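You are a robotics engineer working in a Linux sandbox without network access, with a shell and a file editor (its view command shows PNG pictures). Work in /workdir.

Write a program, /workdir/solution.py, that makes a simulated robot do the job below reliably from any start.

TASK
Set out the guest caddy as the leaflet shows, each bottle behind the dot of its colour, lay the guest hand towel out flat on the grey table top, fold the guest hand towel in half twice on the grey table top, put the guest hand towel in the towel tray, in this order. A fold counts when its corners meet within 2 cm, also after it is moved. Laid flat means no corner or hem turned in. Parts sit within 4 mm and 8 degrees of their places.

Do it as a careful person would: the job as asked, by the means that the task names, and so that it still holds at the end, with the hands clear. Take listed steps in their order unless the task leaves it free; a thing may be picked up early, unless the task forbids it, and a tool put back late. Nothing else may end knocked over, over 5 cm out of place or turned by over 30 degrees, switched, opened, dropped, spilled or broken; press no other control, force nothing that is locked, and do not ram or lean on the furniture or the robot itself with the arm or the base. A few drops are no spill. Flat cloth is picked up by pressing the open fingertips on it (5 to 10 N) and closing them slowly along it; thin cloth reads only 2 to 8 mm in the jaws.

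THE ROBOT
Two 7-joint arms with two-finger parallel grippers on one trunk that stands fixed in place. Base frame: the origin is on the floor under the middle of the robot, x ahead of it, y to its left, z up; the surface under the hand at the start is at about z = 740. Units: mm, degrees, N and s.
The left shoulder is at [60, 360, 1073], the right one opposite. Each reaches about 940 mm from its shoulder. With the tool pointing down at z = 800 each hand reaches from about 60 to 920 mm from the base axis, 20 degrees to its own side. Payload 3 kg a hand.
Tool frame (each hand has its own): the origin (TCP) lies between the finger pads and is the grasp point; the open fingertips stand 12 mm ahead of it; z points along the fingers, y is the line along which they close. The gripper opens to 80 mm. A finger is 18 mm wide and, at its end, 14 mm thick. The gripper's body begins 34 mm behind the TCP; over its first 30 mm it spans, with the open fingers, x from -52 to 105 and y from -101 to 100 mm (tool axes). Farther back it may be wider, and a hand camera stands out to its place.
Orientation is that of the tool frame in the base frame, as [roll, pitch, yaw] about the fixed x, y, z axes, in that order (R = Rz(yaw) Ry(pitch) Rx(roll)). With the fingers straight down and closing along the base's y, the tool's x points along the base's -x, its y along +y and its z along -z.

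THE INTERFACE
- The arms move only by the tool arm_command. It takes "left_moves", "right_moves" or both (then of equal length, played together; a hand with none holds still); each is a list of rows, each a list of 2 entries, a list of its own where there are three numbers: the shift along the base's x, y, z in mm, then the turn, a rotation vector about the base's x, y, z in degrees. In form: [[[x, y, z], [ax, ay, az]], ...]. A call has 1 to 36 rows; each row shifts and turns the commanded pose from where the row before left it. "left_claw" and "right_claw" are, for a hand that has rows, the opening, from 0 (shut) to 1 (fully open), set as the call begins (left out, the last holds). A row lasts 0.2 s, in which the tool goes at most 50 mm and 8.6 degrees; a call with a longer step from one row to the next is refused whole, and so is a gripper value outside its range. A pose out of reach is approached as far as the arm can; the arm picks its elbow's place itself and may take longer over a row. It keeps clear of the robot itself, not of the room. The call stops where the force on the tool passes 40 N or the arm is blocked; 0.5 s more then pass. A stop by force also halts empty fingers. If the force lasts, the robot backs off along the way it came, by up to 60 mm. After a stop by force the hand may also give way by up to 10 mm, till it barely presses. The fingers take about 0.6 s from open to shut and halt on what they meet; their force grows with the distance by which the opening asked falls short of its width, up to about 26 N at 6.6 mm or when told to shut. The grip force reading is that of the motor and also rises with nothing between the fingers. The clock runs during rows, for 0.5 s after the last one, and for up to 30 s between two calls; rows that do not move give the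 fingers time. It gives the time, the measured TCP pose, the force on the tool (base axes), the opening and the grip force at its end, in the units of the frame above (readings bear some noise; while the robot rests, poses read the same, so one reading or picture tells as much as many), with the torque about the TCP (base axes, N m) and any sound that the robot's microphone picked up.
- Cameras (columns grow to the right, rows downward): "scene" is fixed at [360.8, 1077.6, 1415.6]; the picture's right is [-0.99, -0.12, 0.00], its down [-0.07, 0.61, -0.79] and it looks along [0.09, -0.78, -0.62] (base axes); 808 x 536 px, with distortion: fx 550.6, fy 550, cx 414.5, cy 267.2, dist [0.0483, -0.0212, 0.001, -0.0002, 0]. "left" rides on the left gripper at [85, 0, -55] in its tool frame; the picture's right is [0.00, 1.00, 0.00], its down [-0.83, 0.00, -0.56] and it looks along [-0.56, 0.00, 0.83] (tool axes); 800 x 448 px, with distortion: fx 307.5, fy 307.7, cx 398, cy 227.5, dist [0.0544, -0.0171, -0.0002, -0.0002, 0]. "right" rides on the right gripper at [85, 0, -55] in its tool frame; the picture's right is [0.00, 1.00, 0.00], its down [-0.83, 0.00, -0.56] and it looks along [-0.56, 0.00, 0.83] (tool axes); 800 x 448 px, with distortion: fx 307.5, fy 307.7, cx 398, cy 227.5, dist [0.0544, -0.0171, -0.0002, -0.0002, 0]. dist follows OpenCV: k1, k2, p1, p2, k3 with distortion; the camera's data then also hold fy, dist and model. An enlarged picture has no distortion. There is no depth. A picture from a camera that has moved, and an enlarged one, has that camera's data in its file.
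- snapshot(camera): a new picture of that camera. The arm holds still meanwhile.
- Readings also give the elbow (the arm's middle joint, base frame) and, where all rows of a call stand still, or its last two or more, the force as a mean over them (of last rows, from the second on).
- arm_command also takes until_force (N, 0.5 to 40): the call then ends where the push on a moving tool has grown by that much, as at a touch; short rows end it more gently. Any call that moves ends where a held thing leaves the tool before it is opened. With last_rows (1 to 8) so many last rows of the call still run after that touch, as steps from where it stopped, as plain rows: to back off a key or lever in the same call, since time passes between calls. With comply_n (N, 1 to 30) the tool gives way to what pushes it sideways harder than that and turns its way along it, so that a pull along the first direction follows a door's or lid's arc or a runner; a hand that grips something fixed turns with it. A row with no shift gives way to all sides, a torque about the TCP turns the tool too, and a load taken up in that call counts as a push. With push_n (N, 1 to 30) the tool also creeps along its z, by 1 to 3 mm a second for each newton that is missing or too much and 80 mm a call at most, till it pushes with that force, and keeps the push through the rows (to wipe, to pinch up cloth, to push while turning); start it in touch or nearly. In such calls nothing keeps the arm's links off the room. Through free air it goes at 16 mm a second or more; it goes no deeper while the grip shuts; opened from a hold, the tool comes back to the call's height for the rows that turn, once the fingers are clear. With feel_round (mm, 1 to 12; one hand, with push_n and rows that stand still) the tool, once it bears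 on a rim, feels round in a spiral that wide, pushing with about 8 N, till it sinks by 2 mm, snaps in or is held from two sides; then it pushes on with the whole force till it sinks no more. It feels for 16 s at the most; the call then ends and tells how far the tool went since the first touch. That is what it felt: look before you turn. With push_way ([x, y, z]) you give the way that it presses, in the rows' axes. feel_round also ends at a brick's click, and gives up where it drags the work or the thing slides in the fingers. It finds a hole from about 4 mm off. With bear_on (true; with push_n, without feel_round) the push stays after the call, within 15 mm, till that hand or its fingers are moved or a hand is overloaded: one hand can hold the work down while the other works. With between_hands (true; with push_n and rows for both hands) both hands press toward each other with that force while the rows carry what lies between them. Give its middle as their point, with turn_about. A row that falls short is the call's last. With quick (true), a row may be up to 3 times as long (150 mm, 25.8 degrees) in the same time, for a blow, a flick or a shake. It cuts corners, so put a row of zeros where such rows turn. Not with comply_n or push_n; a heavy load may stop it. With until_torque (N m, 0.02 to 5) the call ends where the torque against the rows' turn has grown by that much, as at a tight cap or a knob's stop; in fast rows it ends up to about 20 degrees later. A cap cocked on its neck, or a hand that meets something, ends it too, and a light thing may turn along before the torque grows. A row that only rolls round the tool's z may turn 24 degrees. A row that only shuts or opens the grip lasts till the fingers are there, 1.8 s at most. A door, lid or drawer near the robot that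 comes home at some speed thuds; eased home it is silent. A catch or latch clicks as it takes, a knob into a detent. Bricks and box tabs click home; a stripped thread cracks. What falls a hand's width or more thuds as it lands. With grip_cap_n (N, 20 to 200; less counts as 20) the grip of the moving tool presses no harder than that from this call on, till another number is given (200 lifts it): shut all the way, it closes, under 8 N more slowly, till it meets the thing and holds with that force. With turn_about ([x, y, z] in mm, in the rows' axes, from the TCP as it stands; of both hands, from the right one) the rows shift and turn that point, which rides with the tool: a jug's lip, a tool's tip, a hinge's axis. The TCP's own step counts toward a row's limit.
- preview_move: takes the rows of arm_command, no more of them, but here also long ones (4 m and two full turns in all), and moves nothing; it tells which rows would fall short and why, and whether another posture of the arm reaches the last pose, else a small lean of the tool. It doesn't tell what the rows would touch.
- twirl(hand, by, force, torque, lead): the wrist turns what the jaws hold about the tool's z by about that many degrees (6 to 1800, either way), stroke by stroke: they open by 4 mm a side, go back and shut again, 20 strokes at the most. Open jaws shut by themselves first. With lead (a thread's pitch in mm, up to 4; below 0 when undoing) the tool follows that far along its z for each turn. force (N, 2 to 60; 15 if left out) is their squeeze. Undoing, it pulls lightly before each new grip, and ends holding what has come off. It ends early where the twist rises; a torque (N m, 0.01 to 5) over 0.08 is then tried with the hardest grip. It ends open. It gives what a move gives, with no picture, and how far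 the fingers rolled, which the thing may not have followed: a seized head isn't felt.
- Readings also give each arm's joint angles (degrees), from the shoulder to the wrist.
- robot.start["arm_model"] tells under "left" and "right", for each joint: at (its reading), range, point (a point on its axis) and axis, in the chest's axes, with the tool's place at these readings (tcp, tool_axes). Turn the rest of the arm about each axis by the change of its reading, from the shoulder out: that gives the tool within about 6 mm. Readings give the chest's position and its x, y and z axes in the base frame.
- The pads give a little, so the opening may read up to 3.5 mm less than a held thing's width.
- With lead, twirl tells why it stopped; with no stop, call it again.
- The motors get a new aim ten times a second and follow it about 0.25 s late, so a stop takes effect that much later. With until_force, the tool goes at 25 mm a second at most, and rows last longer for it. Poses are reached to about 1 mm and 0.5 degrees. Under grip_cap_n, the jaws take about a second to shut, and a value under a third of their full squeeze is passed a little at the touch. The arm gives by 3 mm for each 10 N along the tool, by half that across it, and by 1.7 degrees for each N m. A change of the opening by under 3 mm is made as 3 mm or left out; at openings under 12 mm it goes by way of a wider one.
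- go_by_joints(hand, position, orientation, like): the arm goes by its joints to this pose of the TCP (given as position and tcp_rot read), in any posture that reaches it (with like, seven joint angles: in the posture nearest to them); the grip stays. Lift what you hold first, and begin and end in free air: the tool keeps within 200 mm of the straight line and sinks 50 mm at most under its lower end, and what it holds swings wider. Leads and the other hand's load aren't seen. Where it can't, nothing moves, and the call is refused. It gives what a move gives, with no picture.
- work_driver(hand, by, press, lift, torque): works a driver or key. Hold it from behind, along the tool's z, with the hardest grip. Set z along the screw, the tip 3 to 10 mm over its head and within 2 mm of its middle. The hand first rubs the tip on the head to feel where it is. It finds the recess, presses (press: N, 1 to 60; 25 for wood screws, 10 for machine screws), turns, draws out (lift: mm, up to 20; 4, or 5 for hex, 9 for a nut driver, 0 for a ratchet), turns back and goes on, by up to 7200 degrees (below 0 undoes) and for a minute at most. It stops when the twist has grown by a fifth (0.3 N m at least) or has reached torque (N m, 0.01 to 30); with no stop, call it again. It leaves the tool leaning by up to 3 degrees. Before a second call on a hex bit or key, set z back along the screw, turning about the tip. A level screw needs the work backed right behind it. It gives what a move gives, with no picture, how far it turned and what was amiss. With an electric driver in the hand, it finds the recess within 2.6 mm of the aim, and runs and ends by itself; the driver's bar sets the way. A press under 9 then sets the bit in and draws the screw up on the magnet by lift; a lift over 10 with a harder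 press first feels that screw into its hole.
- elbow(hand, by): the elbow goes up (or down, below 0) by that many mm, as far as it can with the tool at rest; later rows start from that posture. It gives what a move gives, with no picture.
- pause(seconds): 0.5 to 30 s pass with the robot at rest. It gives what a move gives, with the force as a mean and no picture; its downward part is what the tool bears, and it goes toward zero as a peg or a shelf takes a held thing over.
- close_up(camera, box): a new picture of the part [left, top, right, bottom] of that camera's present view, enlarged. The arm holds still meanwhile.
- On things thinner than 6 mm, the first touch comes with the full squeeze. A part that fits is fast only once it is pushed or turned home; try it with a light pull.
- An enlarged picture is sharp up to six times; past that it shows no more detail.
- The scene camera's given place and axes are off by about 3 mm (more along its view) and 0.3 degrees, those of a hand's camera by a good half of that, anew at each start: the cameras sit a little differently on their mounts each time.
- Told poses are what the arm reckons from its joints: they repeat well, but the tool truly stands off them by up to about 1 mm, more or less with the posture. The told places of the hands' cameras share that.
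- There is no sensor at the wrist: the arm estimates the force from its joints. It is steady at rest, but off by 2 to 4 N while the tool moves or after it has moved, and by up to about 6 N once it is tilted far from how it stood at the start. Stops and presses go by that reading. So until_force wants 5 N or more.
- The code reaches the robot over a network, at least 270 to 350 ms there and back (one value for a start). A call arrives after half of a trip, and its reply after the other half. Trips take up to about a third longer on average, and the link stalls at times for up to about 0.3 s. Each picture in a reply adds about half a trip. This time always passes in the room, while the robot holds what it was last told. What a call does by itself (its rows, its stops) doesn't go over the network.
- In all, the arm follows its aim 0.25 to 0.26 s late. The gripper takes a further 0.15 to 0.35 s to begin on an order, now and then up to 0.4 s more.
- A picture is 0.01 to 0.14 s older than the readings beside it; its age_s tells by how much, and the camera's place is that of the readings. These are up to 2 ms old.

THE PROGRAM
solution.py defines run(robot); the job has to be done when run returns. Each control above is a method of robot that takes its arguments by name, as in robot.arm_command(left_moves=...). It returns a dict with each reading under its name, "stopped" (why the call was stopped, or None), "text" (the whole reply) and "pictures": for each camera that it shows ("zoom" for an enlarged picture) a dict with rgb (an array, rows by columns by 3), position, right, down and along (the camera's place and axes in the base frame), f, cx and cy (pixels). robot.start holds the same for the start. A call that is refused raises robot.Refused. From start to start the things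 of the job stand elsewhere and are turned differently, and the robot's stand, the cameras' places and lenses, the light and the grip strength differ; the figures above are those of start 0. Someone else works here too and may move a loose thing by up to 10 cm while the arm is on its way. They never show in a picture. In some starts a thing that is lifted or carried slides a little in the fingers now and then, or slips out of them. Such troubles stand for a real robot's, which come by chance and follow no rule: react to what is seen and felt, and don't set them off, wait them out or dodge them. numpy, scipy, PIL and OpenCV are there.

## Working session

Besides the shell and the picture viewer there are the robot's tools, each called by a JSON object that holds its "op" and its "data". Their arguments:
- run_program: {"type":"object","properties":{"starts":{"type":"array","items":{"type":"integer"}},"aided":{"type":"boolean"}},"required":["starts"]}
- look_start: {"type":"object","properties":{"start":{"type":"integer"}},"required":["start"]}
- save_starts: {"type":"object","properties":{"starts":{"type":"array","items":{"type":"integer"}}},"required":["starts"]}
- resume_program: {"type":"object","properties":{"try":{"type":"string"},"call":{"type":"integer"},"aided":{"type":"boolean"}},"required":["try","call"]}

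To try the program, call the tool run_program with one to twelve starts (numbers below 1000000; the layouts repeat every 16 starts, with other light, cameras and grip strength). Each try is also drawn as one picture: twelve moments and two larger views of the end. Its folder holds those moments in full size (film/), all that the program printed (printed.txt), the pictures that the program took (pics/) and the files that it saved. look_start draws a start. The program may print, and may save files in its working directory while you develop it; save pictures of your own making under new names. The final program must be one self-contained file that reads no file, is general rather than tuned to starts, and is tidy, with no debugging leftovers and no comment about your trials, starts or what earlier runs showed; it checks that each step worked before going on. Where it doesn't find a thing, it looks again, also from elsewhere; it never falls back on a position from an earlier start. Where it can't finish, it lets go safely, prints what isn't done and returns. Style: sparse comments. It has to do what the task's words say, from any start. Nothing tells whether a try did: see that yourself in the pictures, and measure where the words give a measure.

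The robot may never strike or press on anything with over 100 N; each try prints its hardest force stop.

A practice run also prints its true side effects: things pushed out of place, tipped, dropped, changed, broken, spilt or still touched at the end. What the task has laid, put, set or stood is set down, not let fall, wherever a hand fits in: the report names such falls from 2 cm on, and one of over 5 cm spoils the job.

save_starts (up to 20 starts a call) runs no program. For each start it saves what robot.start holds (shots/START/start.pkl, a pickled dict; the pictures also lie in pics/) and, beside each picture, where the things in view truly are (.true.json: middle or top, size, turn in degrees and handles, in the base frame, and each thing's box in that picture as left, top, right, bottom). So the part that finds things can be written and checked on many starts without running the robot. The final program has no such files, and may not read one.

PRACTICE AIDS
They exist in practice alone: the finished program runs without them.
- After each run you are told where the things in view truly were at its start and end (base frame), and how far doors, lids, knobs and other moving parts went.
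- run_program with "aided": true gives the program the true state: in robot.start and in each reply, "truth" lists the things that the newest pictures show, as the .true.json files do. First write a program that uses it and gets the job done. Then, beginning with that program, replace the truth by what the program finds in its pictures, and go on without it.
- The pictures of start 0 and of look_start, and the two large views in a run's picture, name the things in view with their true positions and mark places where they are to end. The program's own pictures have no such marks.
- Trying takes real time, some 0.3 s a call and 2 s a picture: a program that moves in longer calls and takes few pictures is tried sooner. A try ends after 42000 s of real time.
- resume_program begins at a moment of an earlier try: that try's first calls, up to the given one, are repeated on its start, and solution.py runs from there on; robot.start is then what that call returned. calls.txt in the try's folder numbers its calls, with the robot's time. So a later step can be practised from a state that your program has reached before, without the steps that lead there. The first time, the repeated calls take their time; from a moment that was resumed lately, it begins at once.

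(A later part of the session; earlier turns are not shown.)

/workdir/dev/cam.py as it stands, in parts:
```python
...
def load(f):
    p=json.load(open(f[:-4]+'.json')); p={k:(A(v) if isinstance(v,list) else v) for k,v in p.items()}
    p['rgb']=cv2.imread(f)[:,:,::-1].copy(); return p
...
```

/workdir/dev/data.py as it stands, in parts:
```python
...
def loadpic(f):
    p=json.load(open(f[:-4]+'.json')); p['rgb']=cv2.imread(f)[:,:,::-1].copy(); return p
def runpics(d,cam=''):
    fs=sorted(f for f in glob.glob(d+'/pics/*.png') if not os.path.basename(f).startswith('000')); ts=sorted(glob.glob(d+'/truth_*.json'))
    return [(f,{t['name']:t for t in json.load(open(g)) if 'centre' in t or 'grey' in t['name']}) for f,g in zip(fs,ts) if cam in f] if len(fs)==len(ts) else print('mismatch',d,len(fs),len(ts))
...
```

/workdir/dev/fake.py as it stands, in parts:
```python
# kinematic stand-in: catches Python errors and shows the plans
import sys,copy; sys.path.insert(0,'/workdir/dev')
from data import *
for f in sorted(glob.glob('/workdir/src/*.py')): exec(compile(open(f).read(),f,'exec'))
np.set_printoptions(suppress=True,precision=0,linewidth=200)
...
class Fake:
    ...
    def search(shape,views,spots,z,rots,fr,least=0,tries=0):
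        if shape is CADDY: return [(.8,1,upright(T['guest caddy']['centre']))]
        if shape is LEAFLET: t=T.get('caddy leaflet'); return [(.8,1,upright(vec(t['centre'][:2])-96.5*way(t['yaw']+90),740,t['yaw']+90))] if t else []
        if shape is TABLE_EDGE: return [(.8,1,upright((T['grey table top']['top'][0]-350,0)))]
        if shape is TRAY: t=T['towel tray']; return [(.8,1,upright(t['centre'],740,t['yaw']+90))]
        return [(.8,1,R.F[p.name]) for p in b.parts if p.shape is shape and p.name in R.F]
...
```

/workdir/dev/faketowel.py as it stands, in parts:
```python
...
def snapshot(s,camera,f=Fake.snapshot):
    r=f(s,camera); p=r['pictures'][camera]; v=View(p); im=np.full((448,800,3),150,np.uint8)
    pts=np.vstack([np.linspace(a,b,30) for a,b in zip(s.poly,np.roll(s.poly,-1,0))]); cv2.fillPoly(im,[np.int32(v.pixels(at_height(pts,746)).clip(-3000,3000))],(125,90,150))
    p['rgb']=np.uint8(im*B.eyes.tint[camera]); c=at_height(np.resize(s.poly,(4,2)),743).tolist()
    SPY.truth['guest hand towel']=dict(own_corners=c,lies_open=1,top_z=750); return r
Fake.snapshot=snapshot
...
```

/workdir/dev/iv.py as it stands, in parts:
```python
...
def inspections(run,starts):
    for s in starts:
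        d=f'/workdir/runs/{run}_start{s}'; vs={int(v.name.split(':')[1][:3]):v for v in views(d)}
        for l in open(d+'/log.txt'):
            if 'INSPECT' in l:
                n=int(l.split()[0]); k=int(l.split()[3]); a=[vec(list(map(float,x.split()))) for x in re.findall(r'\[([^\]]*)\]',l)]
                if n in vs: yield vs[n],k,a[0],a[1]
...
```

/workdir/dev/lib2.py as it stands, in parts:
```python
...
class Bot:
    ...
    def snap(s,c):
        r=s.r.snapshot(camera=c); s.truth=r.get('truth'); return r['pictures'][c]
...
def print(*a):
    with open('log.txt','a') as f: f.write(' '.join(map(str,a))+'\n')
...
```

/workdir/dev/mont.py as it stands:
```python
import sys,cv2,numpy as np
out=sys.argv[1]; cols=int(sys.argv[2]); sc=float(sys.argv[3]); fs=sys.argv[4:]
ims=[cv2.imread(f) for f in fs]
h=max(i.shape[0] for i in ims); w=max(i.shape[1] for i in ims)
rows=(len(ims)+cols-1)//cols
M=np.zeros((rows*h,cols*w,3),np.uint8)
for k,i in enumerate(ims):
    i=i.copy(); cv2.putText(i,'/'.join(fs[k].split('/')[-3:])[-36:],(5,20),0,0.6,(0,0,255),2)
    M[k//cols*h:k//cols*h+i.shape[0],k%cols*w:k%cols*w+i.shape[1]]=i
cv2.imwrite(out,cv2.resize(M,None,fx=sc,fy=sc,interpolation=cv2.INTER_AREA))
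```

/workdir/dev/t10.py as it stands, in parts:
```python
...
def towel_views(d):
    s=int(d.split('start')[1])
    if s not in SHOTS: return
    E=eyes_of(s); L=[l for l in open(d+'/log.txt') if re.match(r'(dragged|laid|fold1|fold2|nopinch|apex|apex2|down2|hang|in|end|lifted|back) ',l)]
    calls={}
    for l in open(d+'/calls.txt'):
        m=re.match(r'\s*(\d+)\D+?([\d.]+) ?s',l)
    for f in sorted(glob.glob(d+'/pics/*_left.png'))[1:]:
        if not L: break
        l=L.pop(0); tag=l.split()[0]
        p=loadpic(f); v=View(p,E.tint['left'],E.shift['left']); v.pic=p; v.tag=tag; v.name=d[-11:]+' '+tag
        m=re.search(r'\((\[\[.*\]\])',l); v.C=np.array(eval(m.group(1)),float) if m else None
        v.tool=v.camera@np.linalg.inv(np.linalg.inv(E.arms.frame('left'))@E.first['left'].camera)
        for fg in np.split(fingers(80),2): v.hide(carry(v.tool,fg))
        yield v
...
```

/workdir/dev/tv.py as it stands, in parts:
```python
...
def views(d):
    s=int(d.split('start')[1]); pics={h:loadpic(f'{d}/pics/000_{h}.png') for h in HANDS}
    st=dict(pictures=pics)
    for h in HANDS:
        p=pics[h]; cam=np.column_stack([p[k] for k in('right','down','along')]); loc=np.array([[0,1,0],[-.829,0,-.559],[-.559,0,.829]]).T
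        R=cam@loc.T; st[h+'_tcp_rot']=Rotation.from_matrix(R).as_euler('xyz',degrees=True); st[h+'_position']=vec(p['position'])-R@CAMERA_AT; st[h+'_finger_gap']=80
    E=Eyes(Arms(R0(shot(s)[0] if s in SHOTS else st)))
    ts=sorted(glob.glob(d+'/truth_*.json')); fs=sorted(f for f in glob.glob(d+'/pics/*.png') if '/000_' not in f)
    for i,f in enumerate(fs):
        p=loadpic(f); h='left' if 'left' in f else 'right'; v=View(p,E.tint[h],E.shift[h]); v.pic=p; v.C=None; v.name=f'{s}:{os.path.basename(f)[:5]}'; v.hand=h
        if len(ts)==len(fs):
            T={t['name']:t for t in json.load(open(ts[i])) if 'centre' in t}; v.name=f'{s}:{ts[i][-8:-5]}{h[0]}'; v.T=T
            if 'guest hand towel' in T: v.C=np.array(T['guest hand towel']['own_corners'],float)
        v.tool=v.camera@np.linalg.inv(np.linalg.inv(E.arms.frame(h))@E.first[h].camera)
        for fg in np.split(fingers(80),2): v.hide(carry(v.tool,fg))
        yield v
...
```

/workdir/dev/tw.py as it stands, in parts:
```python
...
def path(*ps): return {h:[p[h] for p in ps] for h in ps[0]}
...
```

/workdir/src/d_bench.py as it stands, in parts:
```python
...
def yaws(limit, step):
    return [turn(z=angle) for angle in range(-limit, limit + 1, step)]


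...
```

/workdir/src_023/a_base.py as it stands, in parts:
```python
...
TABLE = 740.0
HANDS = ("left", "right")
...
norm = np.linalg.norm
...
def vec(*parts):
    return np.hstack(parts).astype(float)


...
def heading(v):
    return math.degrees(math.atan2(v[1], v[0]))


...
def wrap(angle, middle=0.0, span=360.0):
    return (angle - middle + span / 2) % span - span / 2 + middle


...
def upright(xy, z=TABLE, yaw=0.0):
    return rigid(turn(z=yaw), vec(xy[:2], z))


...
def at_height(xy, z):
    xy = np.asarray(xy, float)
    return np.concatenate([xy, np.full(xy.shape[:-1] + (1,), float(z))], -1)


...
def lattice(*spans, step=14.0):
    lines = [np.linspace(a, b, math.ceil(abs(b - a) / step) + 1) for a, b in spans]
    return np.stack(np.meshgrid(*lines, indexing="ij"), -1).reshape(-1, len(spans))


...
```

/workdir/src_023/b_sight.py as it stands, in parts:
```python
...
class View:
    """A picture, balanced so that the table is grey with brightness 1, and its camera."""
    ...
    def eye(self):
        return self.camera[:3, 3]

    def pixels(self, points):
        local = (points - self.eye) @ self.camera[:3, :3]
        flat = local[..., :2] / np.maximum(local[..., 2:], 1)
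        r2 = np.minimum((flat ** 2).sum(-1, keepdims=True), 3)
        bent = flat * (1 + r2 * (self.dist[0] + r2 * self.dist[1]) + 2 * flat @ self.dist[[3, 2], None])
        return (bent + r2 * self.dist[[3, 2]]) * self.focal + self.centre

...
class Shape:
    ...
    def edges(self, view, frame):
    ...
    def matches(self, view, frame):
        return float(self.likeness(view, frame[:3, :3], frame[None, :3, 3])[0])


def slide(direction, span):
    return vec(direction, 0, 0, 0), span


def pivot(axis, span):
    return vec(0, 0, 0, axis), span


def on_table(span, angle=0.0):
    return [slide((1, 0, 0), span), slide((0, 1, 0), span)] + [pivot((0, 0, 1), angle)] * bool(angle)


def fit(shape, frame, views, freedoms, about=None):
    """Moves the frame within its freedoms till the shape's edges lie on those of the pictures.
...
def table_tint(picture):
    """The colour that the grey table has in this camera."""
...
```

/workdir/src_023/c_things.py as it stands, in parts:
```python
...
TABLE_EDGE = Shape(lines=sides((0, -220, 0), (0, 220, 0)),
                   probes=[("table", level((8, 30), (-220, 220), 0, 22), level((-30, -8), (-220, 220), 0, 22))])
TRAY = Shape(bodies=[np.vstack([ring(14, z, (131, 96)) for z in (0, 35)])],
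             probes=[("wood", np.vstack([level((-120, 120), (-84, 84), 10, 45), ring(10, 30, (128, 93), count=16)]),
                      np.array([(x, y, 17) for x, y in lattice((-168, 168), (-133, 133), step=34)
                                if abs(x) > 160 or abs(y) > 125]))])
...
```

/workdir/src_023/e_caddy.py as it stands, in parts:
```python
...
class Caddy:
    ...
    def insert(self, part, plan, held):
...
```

```bash
cd /workdir; sed -n '/^class Arms/,$p' src/a_base.py; cat dev/dbg.py
```

```text
class Arms:
    def __init__(self, robot):
        self.robot, self.now = robot, robot.start

    def frame(self, hand):
        rotation = Rotation.from_euler("xyz", self.now[hand + "_tcp_rot"], degrees=True)
        return rigid(rotation.as_matrix(), self.now[hand + "_position"])

    def pose(self, hand):
        return pose_of(hand, self.frame(hand))

    def gap(self, hand):
        return self.now[hand + "_finger_gap"]

    def rows(self, paths, step, swing):
        """Rows that take each hand through its list of poses, all hands in time."""
        paths = {hand: [self.pose(hand), *path] for hand, path in paths.items()}
        rows = {hand: [] for hand in paths}
        for legs in zip(*[zip(path, path[1:]) for path in paths.values()]):
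            count = max(math.ceil(max(norm((b - a)[:3]) / step, (abs(b[3] - a[3]) + norm((b - a)[4:])) / swing, 1))
                        for a, b in legs)
            for hand, (a, b) in zip(paths, legs):
                poses = np.linspace(a, b, count + 1)
                for p, q in zip(poses, poses[1:]):
                    spin = Rotation.from_matrix(axes(q) @ axes(p).T).as_rotvec(degrees=True)
                    rows[hand].append([(q - p)[:3].tolist(), spin.tolist()])
        return rows

    def command(self, rows, gap=None, **options):
        for hand, moves in rows.items():
            options[hand + "_moves"] = moves
            if gap is not None:
                options[hand + "_claw"] = min(gap, 80) / 80
        self.now = self.robot.arm_command(**options)
        return not self.now["stopped"]

    def hold(self, hands, rows=1, gap=None, **options):
        return self.command({hand: [STILL] * rows for hand in hands}, gap, **options)

    def follow(self, paths, step=48.0, gap=None, **options):
        """True if the hands went all the way."""
        rows = self.rows(paths, step, 8.4)
        for i in range(0, max(map(len, rows.values())), 36):
            if not self.command({hand: moves[i:i + 36] for hand, moves in rows.items()}, gap, **options):
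                return False
        if self.lag(paths) > 2.5 and not options:
            self.hold(paths)
        return self.lag(paths) < 8

    def lag(self, paths):
        return max(norm((self.pose(hand) - path[-1])[:3]) for hand, path in paths.items())

    def move(self, hand, *poses, **options):
        return self.follow({hand: poses}, **options)

    def settle(self, hand, pose):
        for _ in range(3):
            error = self.pose(hand) - pose
            if norm(error[:3]) < 0.4 and norm(error[3:]) < 0.4:
                break
            self.move(hand, pose, pose)

    def route(self, hand, start, goal, height):
        """Up, round the shoulder at no less than that height, and down."""
        first, last = start.copy(), goal.copy()
        first[2], last[2] = max(start[2], height), max(goal[2], height)
        shoulder = SHOULDER[hand][:2]
        path = []
        for share in np.linspace(0, 1, math.ceil(norm((last - first)[:2]) / 140) + 1)[1:]:
            pose = first + share * (last - first)
            radius = np.interp(share, (0, 1), [norm(p[:2] - shoulder) for p in (first, last)])
            angle = np.interp(share, (0, 1), [azimuth(hand, p) for p in (first, last)])
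            pose[:2] = shoulder + radius * way(angle)
            path.append(pose)
        return [first] * bool(first[2] > start[2] + 1) + path + [goal] * bool(last[2] > goal[2] or not path)

    def travel(self, hand, goal, height=890.0, **options):
        if self.move(hand, *self.route(hand, self.pose(hand), goal, height), **options):
            return True
        return not self.now["stopped"] and min(self.pose(hand)[2], goal[2]) >= height and self.by_joints(hand, goal)

    def by_joints(self, hand, goal, **options):
        turns = Rotation.from_matrix(axes(goal)).as_euler("xyz", degrees=True)
        try:
            self.now = self.robot.go_by_joints(hand=hand, position=goal[:3].tolist(), orientation=turns.tolist(), **options)
        except self.robot.Refused:
            return False
        return self.lag({hand: [goal]}) < 8

    def routes(self, goals, height):
        paths = {hand: self.route(hand, self.pose(hand), goal, height) for hand, goal in goals.items()}
        return {hand: path + path[-1:] * (max(map(len, paths.values())) - len(path)) for hand, path in paths.items()}

    def can_follow(self, paths):
        rows = self.rows(paths, 400, 60)
        try:
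            reply = self.robot.preview_move(**{hand + "_moves": moves for hand, moves in rows.items()})
        except self.robot.Refused:
            return False
        return "every row is in reach" in reply["text"]


import time
np.set_printoptions(suppress=True,precision=1,linewidth=200)
def log(*a):
    with open('log.txt','a') as f: f.write(' '.join(map(str,a))+'\n')
class Spy:
    def __init__(s,r): s._r=r; s.start=r.start; s.Refused=r.Refused; s.truth={}; s.n=0; s.t=0; s.note(r.start)
    def note(s,r):
        for t in r.get('truth') or []:
            if 'centre' in t or t['name']=='grey table top': s.truth[t['name']]=t
        s.seen=[t['name'] for t in r.get('truth') or []]
    def __getattr__(s,n):
        f=getattr(s._r,n)
        def g(**k):
            try: r=f(**k)
            except s.Refused as e:
                log('  REFUSED',n,e); raise
            s.n+=1; s.t=r.get('t',s.t)
            if 'pictures' in r and r['pictures']:
                s.note(r)
                if r.get('truth'):
                    import json; json.dump(r['truth'],open(f'truth_{s.n:03d}.json','w'))
            if n=='preview_move':
                if 'every row is' not in r['text']: log('  PREVIEW',s.n,r['text'][:260])
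            elif r.get('stopped'): log('  STOP',s.n,s.t,r['stopped'][:160])
            for a in r:
                if 'out of reach' in a: log('  SHORT',s.n,s.t,a,r[a])
            return r
        return g

def guarded(f):
    def run(robot):
        global SPY
        SPY=Spy(robot)
        try: f(SPY)
        except Exception:
            import traceback; log('CRASH',traceback.format_exc()[-900:])
    return run
```

```bash
cd /workdir; sed -n '/^def fit/,/^class Eyes/p' src/b_sight.py; grep -n -A8 "TABLE_EDGE =\|^TRAY =\|def tray\|def table_edge" src/c_things.py; cat dev/data.py; ls runs/027_start17/pics | head -20
```

```text
def fit(shape, frame, views, freedoms, about=None):
    """Moves the frame within its freedoms till the shape's edges lie on those of the pictures.
    Gives the frame and a score from 0 to 1."""
    twists, spans = np.array([f[0] for f in freedoms]), vec([f[1] for f in freedoms])
    about = frame[:3, 3].copy() if about is None else about

    def motion(amounts):
        twist = amounts @ twists
        rotation = turn(*twist[3:])
        return rigid(rotation, about + twist[:3] - rotation @ about)

    score, total = 0.0, np.zeros(len(spans))
    for coarse, span in ((1, 0), (4, 0), (0, 3.0), (0, 2.0), (0, 1.5), (0, 1.5)):
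        nudges = [motion(total + 0.1 * e) @ np.linalg.inv(motion(total)) for e in np.eye(len(spans))]
        sights = []
        for view in views:
            points, pixels, normals, _ = shape.edges(view, motion(total) @ frame)
            if len(points) >= 10:
                drift = np.stack([view.pixels(carry(nudge, points)) - pixels for nudge in nudges]) * 10
                sights.append((view, pixels, normals, drift))
        if not sights:
            return frame, 0.0
        across = np.vstack([(drift * normals).sum(-1).T for _, _, normals, drift in sights])
        if coarse:
            counts = np.maximum(spans / coarse * np.sqrt((across ** 2).mean(0)) / 1.1, 0.6)
            counts = (counts * min(1, (6000 / np.prod(2 * counts + 1)) ** (1 / len(spans)))).round()
            steps = [np.arange(-n, n + 1) * s / coarse / max(n, 1) for n, s in zip(counts, spans)]
            grid = np.stack(np.meshgrid(*steps), -1).reshape(-1, len(spans))
            some = slice(None, None, len(across) // 150 + 1)
            merit = np.hstack([view.edginess(pixels[some] + np.tensordot(grid, drift[:, some], 1), normals[some])
                               for view, pixels, normals, drift in sights]).mean(1)
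            total += grid[np.argmax(merit - 0.01 * ((grid / spans) ** 2).sum(1))]
            continue
        offset, strength = np.hstack([view.edge_near(pixels, normals, span) for view, pixels, normals, _ in sights])
        change = np.zeros(len(spans))
        for _ in range(4):
            weight = strength / (1 + ((offset - across @ change) / (0.3 * span)) ** 2)
            stiffness = across.T @ (across * weight[:, None]) + np.diag(1 / spans ** 2)
            change = np.linalg.solve(stiffness, across.T @ (offset * weight) - total / spans ** 2)
        total += change
        score = np.mean(strength * (np.abs(offset - across @ change) < 1.0))
    return motion(total) @ frame, float(score)


def search(shape, views, spots, z, rotations, freedoms, least=0.3, tries=3):
    """Looks for a shape at these spots of the table; gives (edge score, colour score, frame), best first."""
    origins, guesses = at_height(spots, z), []
    for rotation in rotations:
        colour, inside, _ = shape.probes_for(rotation)[0]
        seeds = origins[:, None] + inside[::len(inside) // 5] @ rotation.T
        near = origins[sum(view.shows(colour, seeds).sum(1) for view in views) > 1]
        likeness = sum(shape.likeness(view, rotation, near) for view in views)
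        guesses += [(likeness[i], near[i], rotation) for i in np.argsort(-likeness)[:150] if likeness[i] > least]
    found, tried = [], []
    for _, origin, rotation in sorted(guesses, key=lambda guess: -guess[0]):
        if len(tried) < tries and all(norm(origin - other) > 14 for other in tried):
            tried.append(origin)
            frame, score = fit(shape, rigid(rotation, origin), views, freedoms)
            found.append((score, sum(shape.matches(view, frame) for view in views), frame))
    return sorted(found, key=lambda f: -f[0] - 0.5 * f[1])


def box(x, y, z):
    return lattice(x, y, z, step=1000)


def sides(*corners):
    return [np.array(pair, float) for pair in zip(corners, corners[1:])]


PADS = Shape(lines=[np.array(line) * (1, side, 1) for side in (1, -1) for line in (
    [(9, 41.5, 9.55), (9, 48, 9.55)], [(9, 49.6, 8), (9, 49.6, -4)], [(7, 48.7, -5.35), (-7, 48.7, -5.35)],
    [(-9, 48, -5.2), (-9, 41.5, -5.2)], [(-9, 40.35, -4), (-9, 40.35, 0)])])
PADS_BIAS = vec(-0.15, -0.6, 0.5)


def table_tint(picture):
    """The colour that the grey table has in this camera."""
    pixels = lattice((8, 790), (8, 296), step=5).astype(int)
    x = View(picture).onto(pixels, TABLE)[:, 0]
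    pixels = pixels[np.abs(x - 510) <= max(110, np.percentile(np.abs(x - 510), 15))]
    rgb = cv2.blur(picture["rgb"], (5, 5))[pixels[:, 1], pixels[:, 0]] + 3.0
    chroma, mode = np.log(rgb[:, ::2] / rgb[:, 1:2]), np.zeros(2)
    for width in (0.16, 0.1, 0.06, 0.04, 0.03, 0.03):
        away = norm(chroma - mode, axis=1)
        mode = np.median(chroma[away <= max(width, np.percentile(away, 3))], 0)
    return np.float32(np.exp([mode[0], 0, mode[1]]))


def looking(target, distance, yaw, slant):
    """A pose from which the hand's camera sees the target, well clear of the fingers."""
    pose = vec(0, 0, 0, yaw, (slant - 24) * way(yaw))
    pose[:3] = target - axes(pose) @ (CAMERA_AT + distance * turn(y=-24)[:, 2])
    return pose


class Eyes:
39:TABLE_EDGE = Shape(lines=sides((0, -220, 0), (0, 220, 0)),
40-                   probes=[("table", level((8, 30), (-220, 220), 0, 22), level((-30, -8), (-220, 220), 0, 22))])
41-
42:TRAY = Shape(bodies=[np.vstack([ring(14, z, (131, 96)) for z in (0, 35)])],
43-             probes=[("wood", np.vstack([level((-120, 120), (-84, 84), 10, 45), ring(10, 30, (128, 93), count=16)]),
44-                      np.array([(x, y, 17) for x, y in lattice((-168, 168), (-133, 133), step=34)
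45-                                if abs(x) > 160 or abs(y) > 125]))])
46-
47-
48-def spine(*heights):
49-    return np.array([(0, 0, z) for z in heights], float)
50-
import json,glob,cv2,numpy as np,re,os,pickle
def loadpic(f):
    p=json.load(open(f[:-4]+'.json')); p['rgb']=cv2.imread(f)[:,:,::-1].copy(); return p
def runpics(d,cam=''):
    fs=sorted(f for f in glob.glob(d+'/pics/*.png') if not os.path.basename(f).startswith('000')); ts=sorted(glob.glob(d+'/truth_*.json'))
    return [(f,{t['name']:t for t in json.load(open(g)) if 'centre' in t or 'grey' in t['name']}) for f,g in zip(fs,ts) if cam in f] if len(fs)==len(ts) else print('mismatch',d,len(fs),len(ts))
def shot(s):
    st=pickle.load(open(f'/workdir/shots/{s}/start.pkl','rb')); T={}
    for f in glob.glob(f'/workdir/shots/{s}/pics/*.true.json'):
        for t in json.load(open(f))['things']:
            if 'centre' in t or 'grey' in t['name']: T[t['name']]=t
    return st,T
SHOTS=sorted(int(s) for s in os.listdir('/workdir/shots'))
000_left.json
000_left.png
000_right.json
000_right.png
000_scene.json
000_scene.png
005_right.json
005_right.png
006_left.json
006_left.png
010_right.json
010_right.png
036_left.json
036_left.png
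039_left.json
039_left.png
041_left.json
041_left.png
043_left.json
043_left.png
```

```bash
cd /workdir; sed -n '1,/^def fit/p' src/b_sight.py; sed -n '/^class Eyes/,$p' src/b_sight.py
```

```text
# ---------------------------------------------------------------- pictures

# Hue, its tolerance and least saturation, in the plane (log R/G, log B/G) with the table at 0.
COLOURS = {"pink": (15, 20, 0.22), "purple": (62, 22, 0.22), "teal": (180, 20, 0.2), "green": (-137, 20, 0.25),
           "yellow": (-83, 12, 0.45), "wood": (-61, 14, 0.33), "cream": (-72, 36, 0.06)}
OPPONENT = np.float32([[0.33, 0.34, 0.33], [1, -1, 0], [0, 0.8, -0.8]])
EDGE_HALF = 0.03


class View:
    """A picture, balanced so that the table is grey with brightness 1, and its camera."""

    def __init__(self, picture, tint=np.float32(1), shift=(0, 0, 0)):
        self.camera = rigid(np.column_stack([picture[k] for k in ("right", "down", "along")]), picture["position"])
        self.camera[:3, 3] = carry(self.camera, shift)
        self.focal, self.centre = vec(picture["f"], picture.get("fy", picture["f"])), vec(picture["cx"], picture["cy"])
        self.dist = vec(picture.get("dist", np.zeros(5)))
        rgb = (picture["rgb"].astype(np.float32) + 3) / tint
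        soft = cv2.GaussianBlur(rgb, (0, 0), 1.0)
        red, blue = np.log(soft[..., 0] / soft[..., 1]), np.log(soft[..., 2] / soft[..., 1])
        self.hue, self.saturation = np.degrees(np.arctan2(blue, red)), np.hypot(red, blue)
        plain = soft[:290, :, 1][self.saturation[:290] < 0.05]
        level = np.median(plain) if plain.size > 2000 else 170.0
        self.bright = soft[..., 1] / level
        self.image = cv2.GaussianBlur(rgb / level, (0, 0), 0.7) @ OPPONENT.T
        self.open = np.ones(self.hue.shape, np.uint8)
        self.open[:2] = self.open[-2:] = self.open[:, :2] = self.open[:, -2:] = 0
        self.masks, self.slopes = {}, None

    @property
    def eye(self):
        return self.camera[:3, 3]

    def pixels(self, points):
        local = (points - self.eye) @ self.camera[:3, :3]
        flat = local[..., :2] / np.maximum(local[..., 2:], 1)
        r2 = np.minimum((flat ** 2).sum(-1, keepdims=True), 3)
        bent = flat * (1 + r2 * (self.dist[0] + r2 * self.dist[1]) + 2 * flat @ self.dist[[3, 2], None])
        return (bent + r2 * self.dist[[3, 2]]) * self.focal + self.centre

    def onto(self, pixels, z):
        """Where the rays through these pixels meet the height z."""
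        lens = np.array([[self.focal[0], 0, self.centre[0]], [0, self.focal[1], self.centre[1]], [0, 0, 1]])
        flat = cv2.undistortPoints(np.asarray(pixels, float).reshape(-1, 1, 2), lens, self.dist)
        rays = at_height(flat.reshape(-1, 2), 1) @ self.camera[:3, :3].T
        return self.eye[:2] + rays[:, :2] * (z - self.eye[2]) / np.minimum(rays[:, 2:], -0.02)

    def index(self, pixels):
        rows, columns = self.open.shape
        return (np.clip(pixels[..., 1] + 0.5, 0, rows - 1).astype(int),
                np.clip(pixels[..., 0] + 0.5, 0, columns - 1).astype(int))

    def hide(self, points):
        """Takes what lies behind this convex body out of the view."""
        points = points[(points - self.eye) @ self.camera[:3, 2] > 15]
        if len(points) > 2:
            cv2.fillConvexPoly(self.open, cv2.convexHull(np.int32(self.pixels(points).clip(-4000, 4000))), 0)

    def without(self, bodies):
        view = copy.copy(self)
        view.open = self.open.copy()
        for body in bodies:
            view.hide(body)
        return view

    def mask(self, colour):
        if colour not in self.masks:
            if colour == "table":
                found = (self.saturation < 0.07) & (self.bright > 0.45) & (self.bright < 1.3)
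            elif colour == "white":
                found = (self.saturation < 0.2) & (self.bright > 1.13)
            elif colour == "pale":
                ground = cv2.medianBlur(np.uint8(self.bright.clip(0, 1.7) * 150), 151) / 150
                found = (self.bright > 1.04 * ground) & (self.saturation < 0.13)
            elif colour == "ridge":
                size = int(9 * self.focal[0] / max(self.eye[2] - 825, 100)) | 1
                kernel = cv2.getStructuringElement(cv2.MORPH_ELLIPSE, (size + 2, size + 2))
                found = (cv2.morphologyEx(self.bright, cv2.MORPH_TOPHAT, kernel) > 0.04) & (self.saturation < 0.2)
            else:
                hue, tolerance, least = COLOURS[colour]
                found = (np.abs(wrap(self.hue - hue)) < tolerance) & (self.saturation > least)
                if colour == "cream":
                    found &= (self.saturation < 0.3) & (self.bright > 1)
            self.masks[colour] = found
        return self.masks[colour]

    def shows(self, colour, points):
        where = self.index(self.pixels(points))
        return self.mask(colour)[where] & (self.open[where] > 0)

    def edginess(self, pixels, normals):
        """From 0 to 1, how strong an edge lies across each normal."""
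        if self.slopes is None:
            dx, dy = (cv2.Sobel(self.image, cv2.CV_32F, i, 1 - i, scale=1 / 8) for i in (1, 0))
            xx, xy, yy = (cv2.blur((a * b).sum(-1), (3, 3)) for a, b in ((dx, dx), (dx, dy), (dy, dy)))
            self.slopes = np.dstack([xx + yy, xx - yy, 2 * xy])
        where = self.index(pixels)
        total, even, odd = np.moveaxis(self.slopes[where], -1, 0)
        agree = (even * (normals[:, 0] ** 2 - normals[:, 1] ** 2) + odd * 2 * normals.prod(1)) / (total + 1e-9)
        strength = np.sqrt(total)
        return np.where(self.open[where], strength / (strength + EDGE_HALF) * np.maximum(agree, 0) ** 2, 0.15)

    def edge_near(self, pixels, normals, span):
        """Offset along each normal of the best edge within the span, and its strength."""
        steps = np.arange(-span - 1.5, span + 1.6, 0.5)
        grid = (pixels[:, None] + steps[:, None] * normals[:, None]).astype(np.float32)
        along = left_of(normals)[:, None].astype(np.float32)
        profile = sum(cv2.remap(self.image, grid + k * along, None, cv2.INTER_LINEAR, borderMode=cv2.BORDER_REPLICATE)
                      for k in (-1, 0, 1)) / 3
        slope, steps = norm(profile[:, 4:] - profile[:, :-4], axis=2) / 2, steps[2:-2]
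        before, here, after = slope[:, :-2], slope[:, 1:-1], slope[:, 2:]
        merit = here * ((here >= before) & (here >= after)) * (1 - 0.5 * (steps[1:-1] / span) ** 2)
        pick = np.arange(len(pixels)), merit.argmax(1)
        fine = (after - before)[pick] / np.maximum((2 * here - before - after)[pick], 1e-6) / 4
        return steps[1:-1][pick[1]] + fine.clip(-0.25, 0.25), merit[pick] / (merit[pick] + EDGE_HALF)


# ---------------------------------------------------------------- fitting shapes to pictures

def ring(radius, z, half=(0, 0), middle=(0, 0), count=32):
    """A closed level loop: a circle, or a rectangle with corners of that radius."""
    spokes = way((np.arange(count + 1) + 0.5) * 360 / count)
    return at_height(vec(middle) + np.sign(spokes) * half + radius * spokes, z)


def spaced(view, frame, line, spacing=4.0):
    """Evenly spaced points of a line of the shape, with their pixels and normals in the picture."""
    line = np.vstack([np.linspace(a, b, 2 + int(norm(b - a) // 20))[:-1] for a, b in zip(line, line[1:])] + [line[-1:]])
    run = vec(0, np.cumsum(norm(np.diff(view.pixels(carry(frame, line)).clip(-100, 900), axis=0), axis=1)))
    count = int(np.clip(run[-1] / spacing, 2, 120))
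    at = (np.arange(count) + 0.5) * run[-1] / count
    points, back, forth = (np.column_stack([np.interp(at + d, run, c) for c in line.T]) for d in (0, -0.7, 0.7))
    pixels, back, forth = (view.pixels(carry(frame, p)) for p in (points, back, forth))
    return points, pixels, left_of(unit(forth - back))


class Shape:
    """How a thing looks: convex bodies give its outline, lines on its top are always seen, bands round
    its z axis from their side. Probes are (colour, points that have it, points that don't); it may have
    others for when it has fallen over."""

    def __init__(self, bodies=(), lines=(), bands=(), probes=(), fallen=None):
        self.bodies, self.lines, self.bands, self.probes, self.fallen = bodies, lines, bands, probes, fallen or probes

    def probes_for(self, rotation):
        return self.probes if stands(rotation) else self.fallen

    def edges(self, view, frame):
        eye = carry(np.linalg.inv(frame), view.eye)
        found = [spaced(view, frame, line) for line in self.lines]
        for band in self.bands:
            points, pixels, normals = spaced(view, frame, band)
            facing = (unit(points[:, :2]) * unit(eye - points)[:, :2]).sum(1) > 0.12
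            found.append((points[facing], pixels[facing], normals[facing]))
        shadows = [np.float32(view.pixels(carry(frame, body))) for body in self.bodies]
        hulls = [cv2.convexHull(shadow, returnPoints=False).ravel() for shadow in shadows]
        for i, (body, hull) in enumerate(zip(self.bodies, hulls)):
            points, pixels, normals = spaced(view, frame, body[np.append(hull, hull[0])])
            others = [shadows[k][hulls[k]] for k in range(len(hulls)) if k != i]
            outer = np.array([all(cv2.pointPolygonTest(o, tuple(p), True) < -0.1 for o in others) for p in pixels])
            found.append((points[outer], pixels[outer], normals[outer]))
        points, pixels, normals = map(np.vstack, zip(*found))
        seen = view.open[view.index(pixels)] > 0
        return carry(frame, points[seen]), pixels[seen], normals[seen], seen.mean()

    def likeness(self, view, rotation, origins):
        """From 0 to 1, how well the colours agree for the shape at each origin."""
        total, probes = 0, self.probes_for(rotation)
        for colour, inside, outside in probes:
            have, lack = (view.shows(colour, origins[:, None] + p @ rotation.T).mean(1) for p in (inside, outside))
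            total = total + have - lack
        return total / len(probes)

    def matches(self, view, frame):
        return float(self.likeness(view, frame[:3, :3], frame[None, :3, 3])[0])


def slide(direction, span):
    return vec(direction, 0, 0, 0), span


def pivot(axis, span):
    return vec(0, 0, 0, axis), span


def on_table(span, angle=0.0):
    return [slide((1, 0, 0), span), slide((0, 1, 0), span)] + [pivot((0, 0, 1), angle)] * bool(angle)


def fit(shape, frame, views, freedoms, about=None):
class Eyes:
    """The hand cameras; the place of each is set right by the sight of its own finger pads."""

    def __init__(self, arms):
        self.arms, self.tint, self.shift, self.first = arms, {}, {}, {}
        for hand in HANDS:
            picture, tool = arms.robot.start["pictures"][hand], arms.frame(hand)
            self.tint[hand] = table_tint(picture)
            view = View(picture, self.tint[hand])
            seen, score = fit(PADS, tool, [view], [slide(*f) for f in zip(view.camera[:3, :3].T, (7, 7, 12))])
            self.shift[hand] = ((tool - seen)[:3, 3] @ view.camera[:3, :3] + PADS_BIAS) * (score > 0.45)
            self.first[hand] = self.view(hand, picture)

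    def view(self, hand, picture):
        view = View(picture, self.tint[hand], self.shift[hand])
        for each in HANDS:
            for finger in np.split(fingers(self.arms.gap(each)), 2):
                view.hide(carry(self.arms.frame(each), finger))
        view.hide(carry(self.arms.frame(OTHER[hand]), PALM))
        return view

    def look(self, hand):
        return self.view(hand, self.arms.robot.snapshot(camera=hand)["pictures"][hand])
```

```bash
cd /workdir; cat > dev/trayt.py <<'E'
import sys; sys.path.insert(0,'/workdir/dev')
from data import *
for f in sorted(glob.glob('/workdir/src/*.py')): exec(compile(open(f).read(),f,'exec'))
np.set_printoptions(suppress=True,precision=0,linewidth=200)
from multiprocessing import Pool
def job(d):
    out=[]
    tint={h:table_tint(loadpic(f'{d}/pics/000_{h}.png')) for h in HANDS}
    for f,T in runpics(d) or []:
        p=loadpic(f); h='left' if 'left' in f else 'right'
        if p['position'][2]<1050 or 'towel tray' not in T: continue
        v=View(p,tint[h]); t=T['towel tray']; F=upright(t['centre'],740,t['yaw']+90)
        G,sc=fit(TRAY,F,[v],on_table(7,3)); m=TRAY.matches(v,G); seen=TRAY.edges(v,F)[3]
        r=search(TRAY,[v],lattice((250,850),(-150,900),step=14),TABLE,yaws(90,10),on_table(14,6),0.5)
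        e=lambda G:(np.int32(G[:2,3]-F[:2,3]).tolist(),int(wrap(heading(G[:,0])-heading(F[:,0]),0,180)))
        out.append(f"{d[-2:]} {f[-13:-4]} seen {seen:.2f} fit {sc:.2f} {m:.2f} {e(G)} | "+' '.join(f'{a:.2f} {b:.2f} {e(G)}' for a,b,G in r[:2]))
    return out[:7]
for o in Pool(4).map(job,[f'/workdir/runs/027_start{s}' for s in (23,26,16,22,27)]): print('\n'.join(o))
d='/workdir/runs/027_start17'
for h in HANDS:
    p=loadpic(f'{d}/pics/000_{h}.png'); v=View(p,table_tint(p)); y=v.eye[1]
    print(h,[(round(a,2),round(b,2),F[0,3]) for a,b,F in search(TABLE_EDGE,[v],lattice((120,620),(y,y),step=4),TABLE,[np.eye(3)],[slide((1,0,0),6),pivot((0,0,1),2)],least=0.3,tries=3)])
E
nproc; python dev/trayt.py; python dev/mont.py dev/a.png 2 1 runs/027_start17/pics/000_left.png runs/027_start17/pics/000_right.png runs/027_start17/pics/005_right.png runs/027_start17/pics/010_right.png
```

```text
2
23 /114_left seen 0.68 fit 0.48 0.50 ([5, -2], 0) | 0.36 0.46 ([-38, 22], -89) 0.27 0.46 ([-44, 22], -88)
23 /134_left seen 0.69 fit 0.47 0.48 ([5, -3], 0) | 0.45 0.48 ([4, -1], 0) 0.37 0.46 ([-38, 22], -89)
23 /152_left seen 0.69 fit 0.48 0.52 ([0, -4], 0) | 0.48 0.52 ([0, -4], 0) 0.34 0.43 ([-39, 22], -89)
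23 /171_left seen 1.00 fit 0.39 0.63 ([2, 0], 0) | 0.41 0.62 ([2, -1], 0) 0.32 0.62 ([2, -4], 0)
26 /107_left seen 0.71 fit 0.52 0.60 ([5, -2], 0) | 0.52 0.60 ([5, -2], 0) 0.52 0.60 ([5, -2], 0)
26 /127_left seen 0.71 fit 0.53 0.54 ([5, -3], 0) | 0.53 0.54 ([5, -3], 0) 0.53 0.54 ([5, -3], 0)
26 /146_left seen 0.72 fit 0.52 0.58 ([5, -3], 0) | 0.52 0.58 ([5, -3], 0) 0.40 0.58 ([4, 0], 0)
26 /165_left seen 0.71 fit 0.53 0.58 ([5, -3], 0) | 0.53 0.58 ([5, -3], 0) 0.53 0.58 ([5, -3], 0)
26 /185_left seen 0.72 fit 0.55 0.65 ([5, -2], 0) | 0.55 0.65 ([5, -2], 0) 0.55 0.65 ([5, -2], 0)
26 /204_left seen 0.71 fit 0.52 0.58 ([5, -2], 0) | 0.52 0.58 ([5, -2], 0) 0.52 0.58 ([5, -2], 0)
26 /221_left seen 0.82 fit 0.34 0.52 ([3, 0], 0) | 0.23 0.54 ([1, 0], 1)
16 005_right seen 0.46 fit 0.63 0.40 ([-1, 1], 0) | 
16 007_right seen 0.00 fit 0.00 0.00 ([0, 0], 0) | 
16 /008_left seen 1.00 fit 0.50 1.00 ([4, 1], 0) | 0.52 1.00 ([4, 1], 0) 0.51 1.00 ([4, 1], 0)
16 /122_left seen 0.93 fit 0.53 0.90 ([1, -2], 0) | 0.53 0.90 ([1, -2], 0) 0.53 0.90 ([1, -2], 0)
16 /141_left seen 0.93 fit 0.52 0.90 ([1, -3], 0) | 0.52 0.90 ([1, -3], 0) 0.52 0.90 ([1, -3], 0)
16 /159_left seen 0.94 fit 0.53 0.90 ([1, -3], 0) | 0.53 0.90 ([1, -3], 0) 0.53 0.90 ([1, -3], 0)
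16 /178_left seen 0.93 fit 0.55 0.90 ([1, -2], 0) | 0.55 0.90 ([1, -2], 0) 0.55 0.90 ([1, -2], 0)

27 /109_left seen 0.97 fit 0.40 0.73 ([-1, -3], 0) | 0.40 0.73 ([-1, -3], 0) 0.40 0.73 ([-1, -3], 0)
27 132_right seen 0.98 fit 0.53 0.68 ([-2, 0], 0) | 0.52 0.68 ([-2, 0], 0) 0.39 0.64 ([-21, 45], -89)
27 151_right seen 0.99 fit 0.50 0.67 ([-2, 0], 0) | 0.50 0.67 ([-2, 0], 0) 0.37 0.64 ([-21, 45], -89)
27 169_right seen 0.99 fit 0.50 0.69 ([-2, 0], 0) | 0.51 0.69 ([-2, 0], 0) 0.38 0.64 ([-21, 45], -89)
27 191_right seen 1.00 fit 0.51 0.68 ([-2, 0], 0) | 0.51 0.68 ([-2, 0], 0) 0.39 0.66 ([-21, 45], -89)
27 213_right seen 1.00 fit 0.52 0.69 ([-2, 0], 0) | 0.52 0.67 ([-2, 0], 0) 0.38 0.66 ([-21, 45], -89)
27 /233_left seen 0.88 fit 0.26 0.54 ([0, 1], 1) | 
left [(0.0, 0.5, np.float64(540.0)), (0.0, 0.33, np.float64(516.0))]
right [(0.43, 0.64, np.float64(478.39820002905043)), (0.21, 0.48, np.float64(492.58483647548087)), (0.0, 0.4, np.float64(464.0))]
```

View /workdir/dev/a.png

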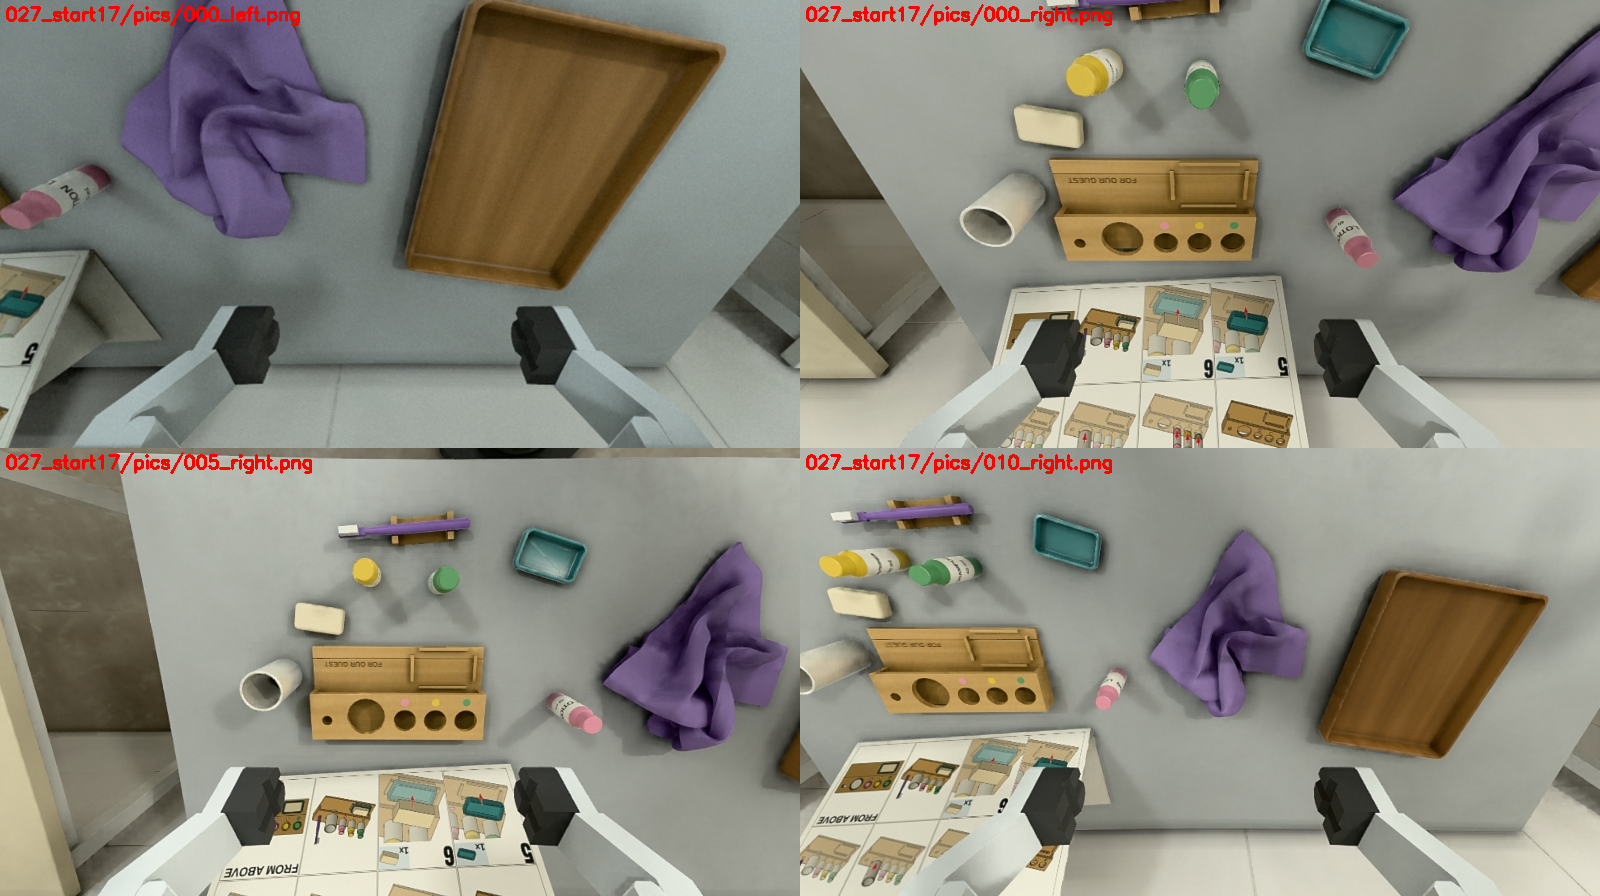

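```bash
cd /workdir; cat > dev/snap.py <<'E'
import sys; sys.path.insert(0,'/workdir/dev')
from data import *
for f in sorted(glob.glob('/workdir/src/*.py')): exec(compile(open(f).read(),f,'exec'))
np.set_printoptions(suppress=True,precision=0,linewidth=200)
def I(x): return np.int32(np.round(x)).tolist()
def picat(run,s,n):
    d=f'/workdir/runs/{run}_start{s}'
    snaps=[int(l.split()[0]) for l in open(d+'/calls.txt') if 'snapshot' in l]
    k=[i for i,c in enumerate(snaps) if c<=n][-1]
    f=[f for f in sorted(glob.glob(d+'/pics/*.png')) if not os.path.basename(f).startswith('000')][k]
    h='left' if 'left' in f else 'right'; p=loadpic(f); g=f'{d}/truth_{snaps[k]:03d}.json'
    T={t['name']:t for t in json.load(open(g))} if os.path.exists(g) else {}
    return View(p,table_tint(loadpic(f'{d}/pics/000_{h}.png'))),p['rgb'],T
def sheet(ims,cols,out='/workdir/dev/a.png'):
    ims=list(ims); ims+=[ims[0]*0]*(-len(ims)%cols)
    cv2.imwrite(out,np.vstack([np.hstack(ims[i:i+cols]) for i in range(0,len(ims),cols)])[:,:,::-1])
def patch(v,rgb,xyz,r,size,marks=(),text=''):
    c=v.pixels(vec(xyz)); k=size/2/r; M=np.float32([[k,0,size/2-k*c[0]],[0,k,size/2-k*c[1]]]); im=cv2.warpAffine(rgb,M,(size,size),flags=cv2.INTER_CUBIC)
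    for m,col in zip(marks,[(255,0,0),(255,255,0),(0,255,0),(0,255,255),(255,255,255),(0,0,0)]): cv2.circle(im,tuple(I(M@vec(v.pixels(vec(m)),1))),3,col,-1)
    cv2.putText(im,text,(3,14),0,.45,(255,0,0),1); return im
E
cat > /tmp/x.py <<'E'
exec(open('/workdir/dev/snap.py').read())
ims=[]
for s,n in((17,26),(25,28),(23,34),(27,28),(26,30),(28,34),(22,33),(18,31)):
    v,rgb,T=picat('027',s,n); C=np.array(T['guest hand towel']['own_corners'],float); C=C[np.argsort(C[:,0])[:2]]
    for c in C: ims.append(patch(v,rgb,c,45,300,[c],f'{s} z{c[2]:.0f}'))
sheet(ims,6)
E
python /tmp/x.py
```

```text
(no output)
```

View /workdir/dev/a.png

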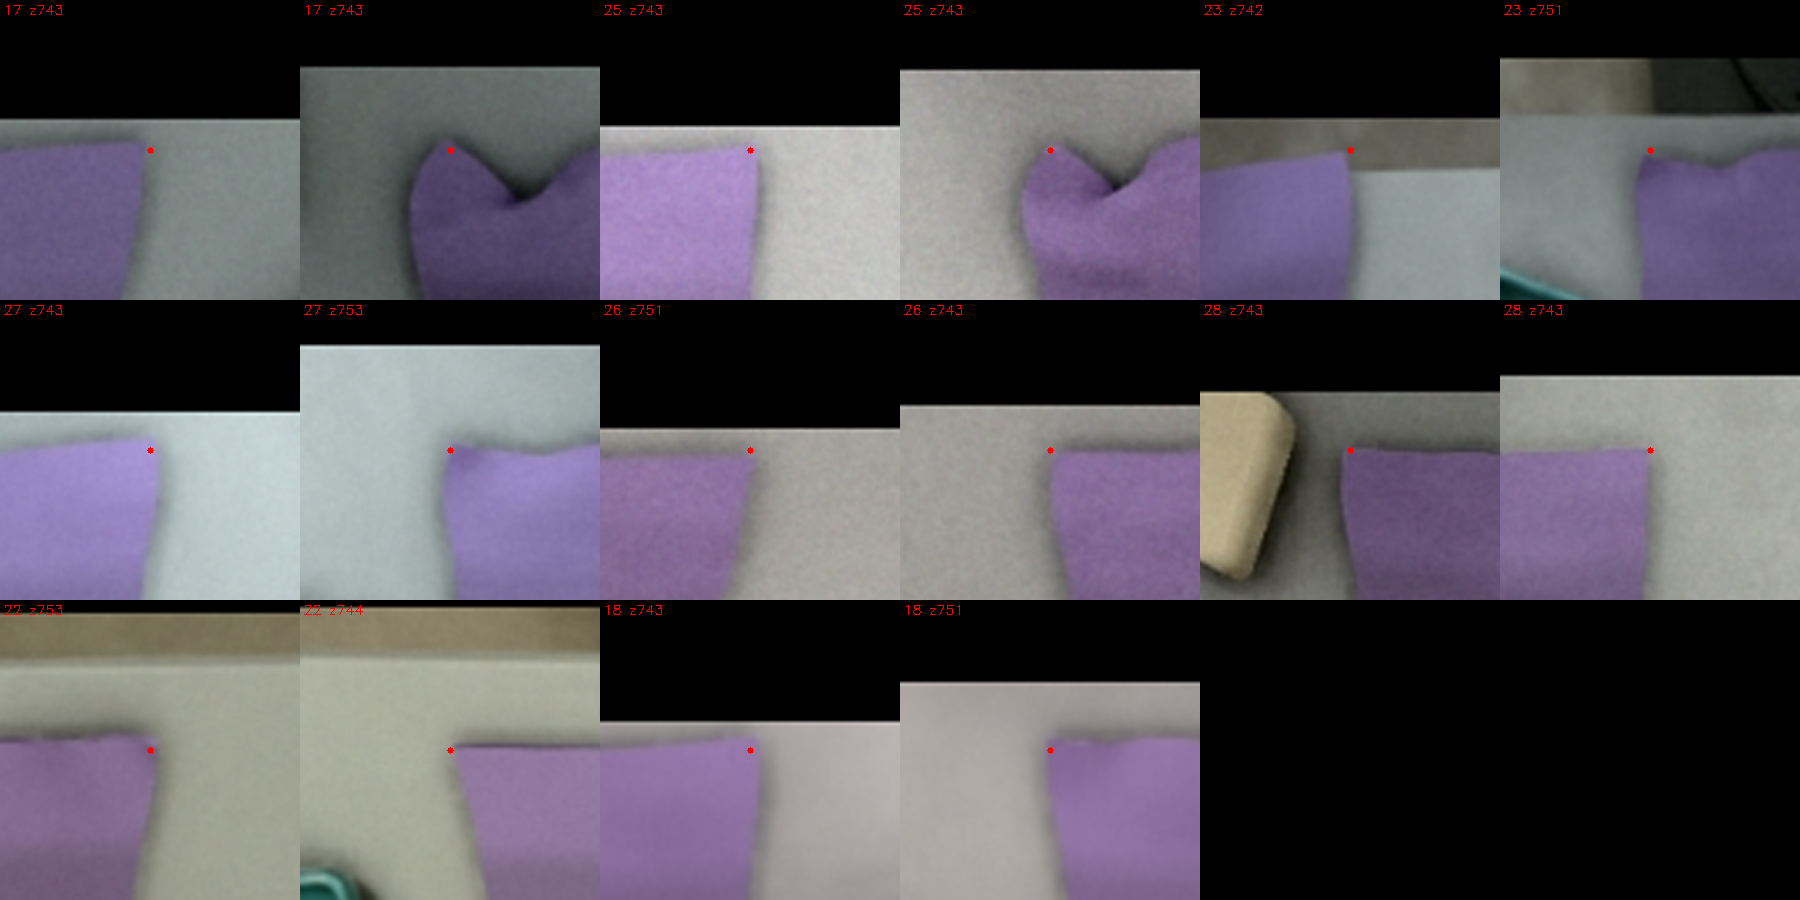

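```bash
cd /workdir; cat > /tmp/x.py <<'E'
exec(open('/workdir/dev/snap.py').read())
def ortho(v,rgb,c,z,r=90,size=450):
    g=lattice((-r,r),(-r,r),step=2*r/(size-1)+1e-9).reshape(size,size,2); px=np.float32(v.pixels(at_height(c-g,z))); im=cv2.remap(rgb,px,None,cv2.INTER_CUBIC)
    for k in range(0,size,25): im[k,:8]=255; im[:8,k]=255
    return im
ims=[]
for s,ns in((17,(30,31)),(25,(32,33,34)),(23,(38,39,40)),(27,(32,33,34))):
    for n in ns:
        v,rgb,T=picat('027',s,n)
        if 'guest hand towel' not in T: continue
        C=np.array(T['guest hand towel']['own_corners'],float); c=C[np.argmin(norm(C[:,:2]-v.eye[:2],axis=1))]
        if v.eye[2]<1000: ims.append(ortho(v,rgb,c[:2]+(40,40*np.sign(C[:,1].mean()-c[1])),746)); print(s,n,c,v.eye)
sheet(ims,4)
E
python /tmp/x.py
```

```text
23 38 [357. -23. 751.] [ 373. -116.  888.]
23 39 [357. -23. 751.] [ 373. -116.  888.]
23 40 [357. -23. 751.] [ 373. -116.  888.]
27 32 [ 393. -166.  753.] [ 406. -244.  905.]
27 33 [ 393. -166.  753.] [ 406. -244.  905.]
27 34 [ 393. -166.  753.] [ 406. -244.  905.]
```

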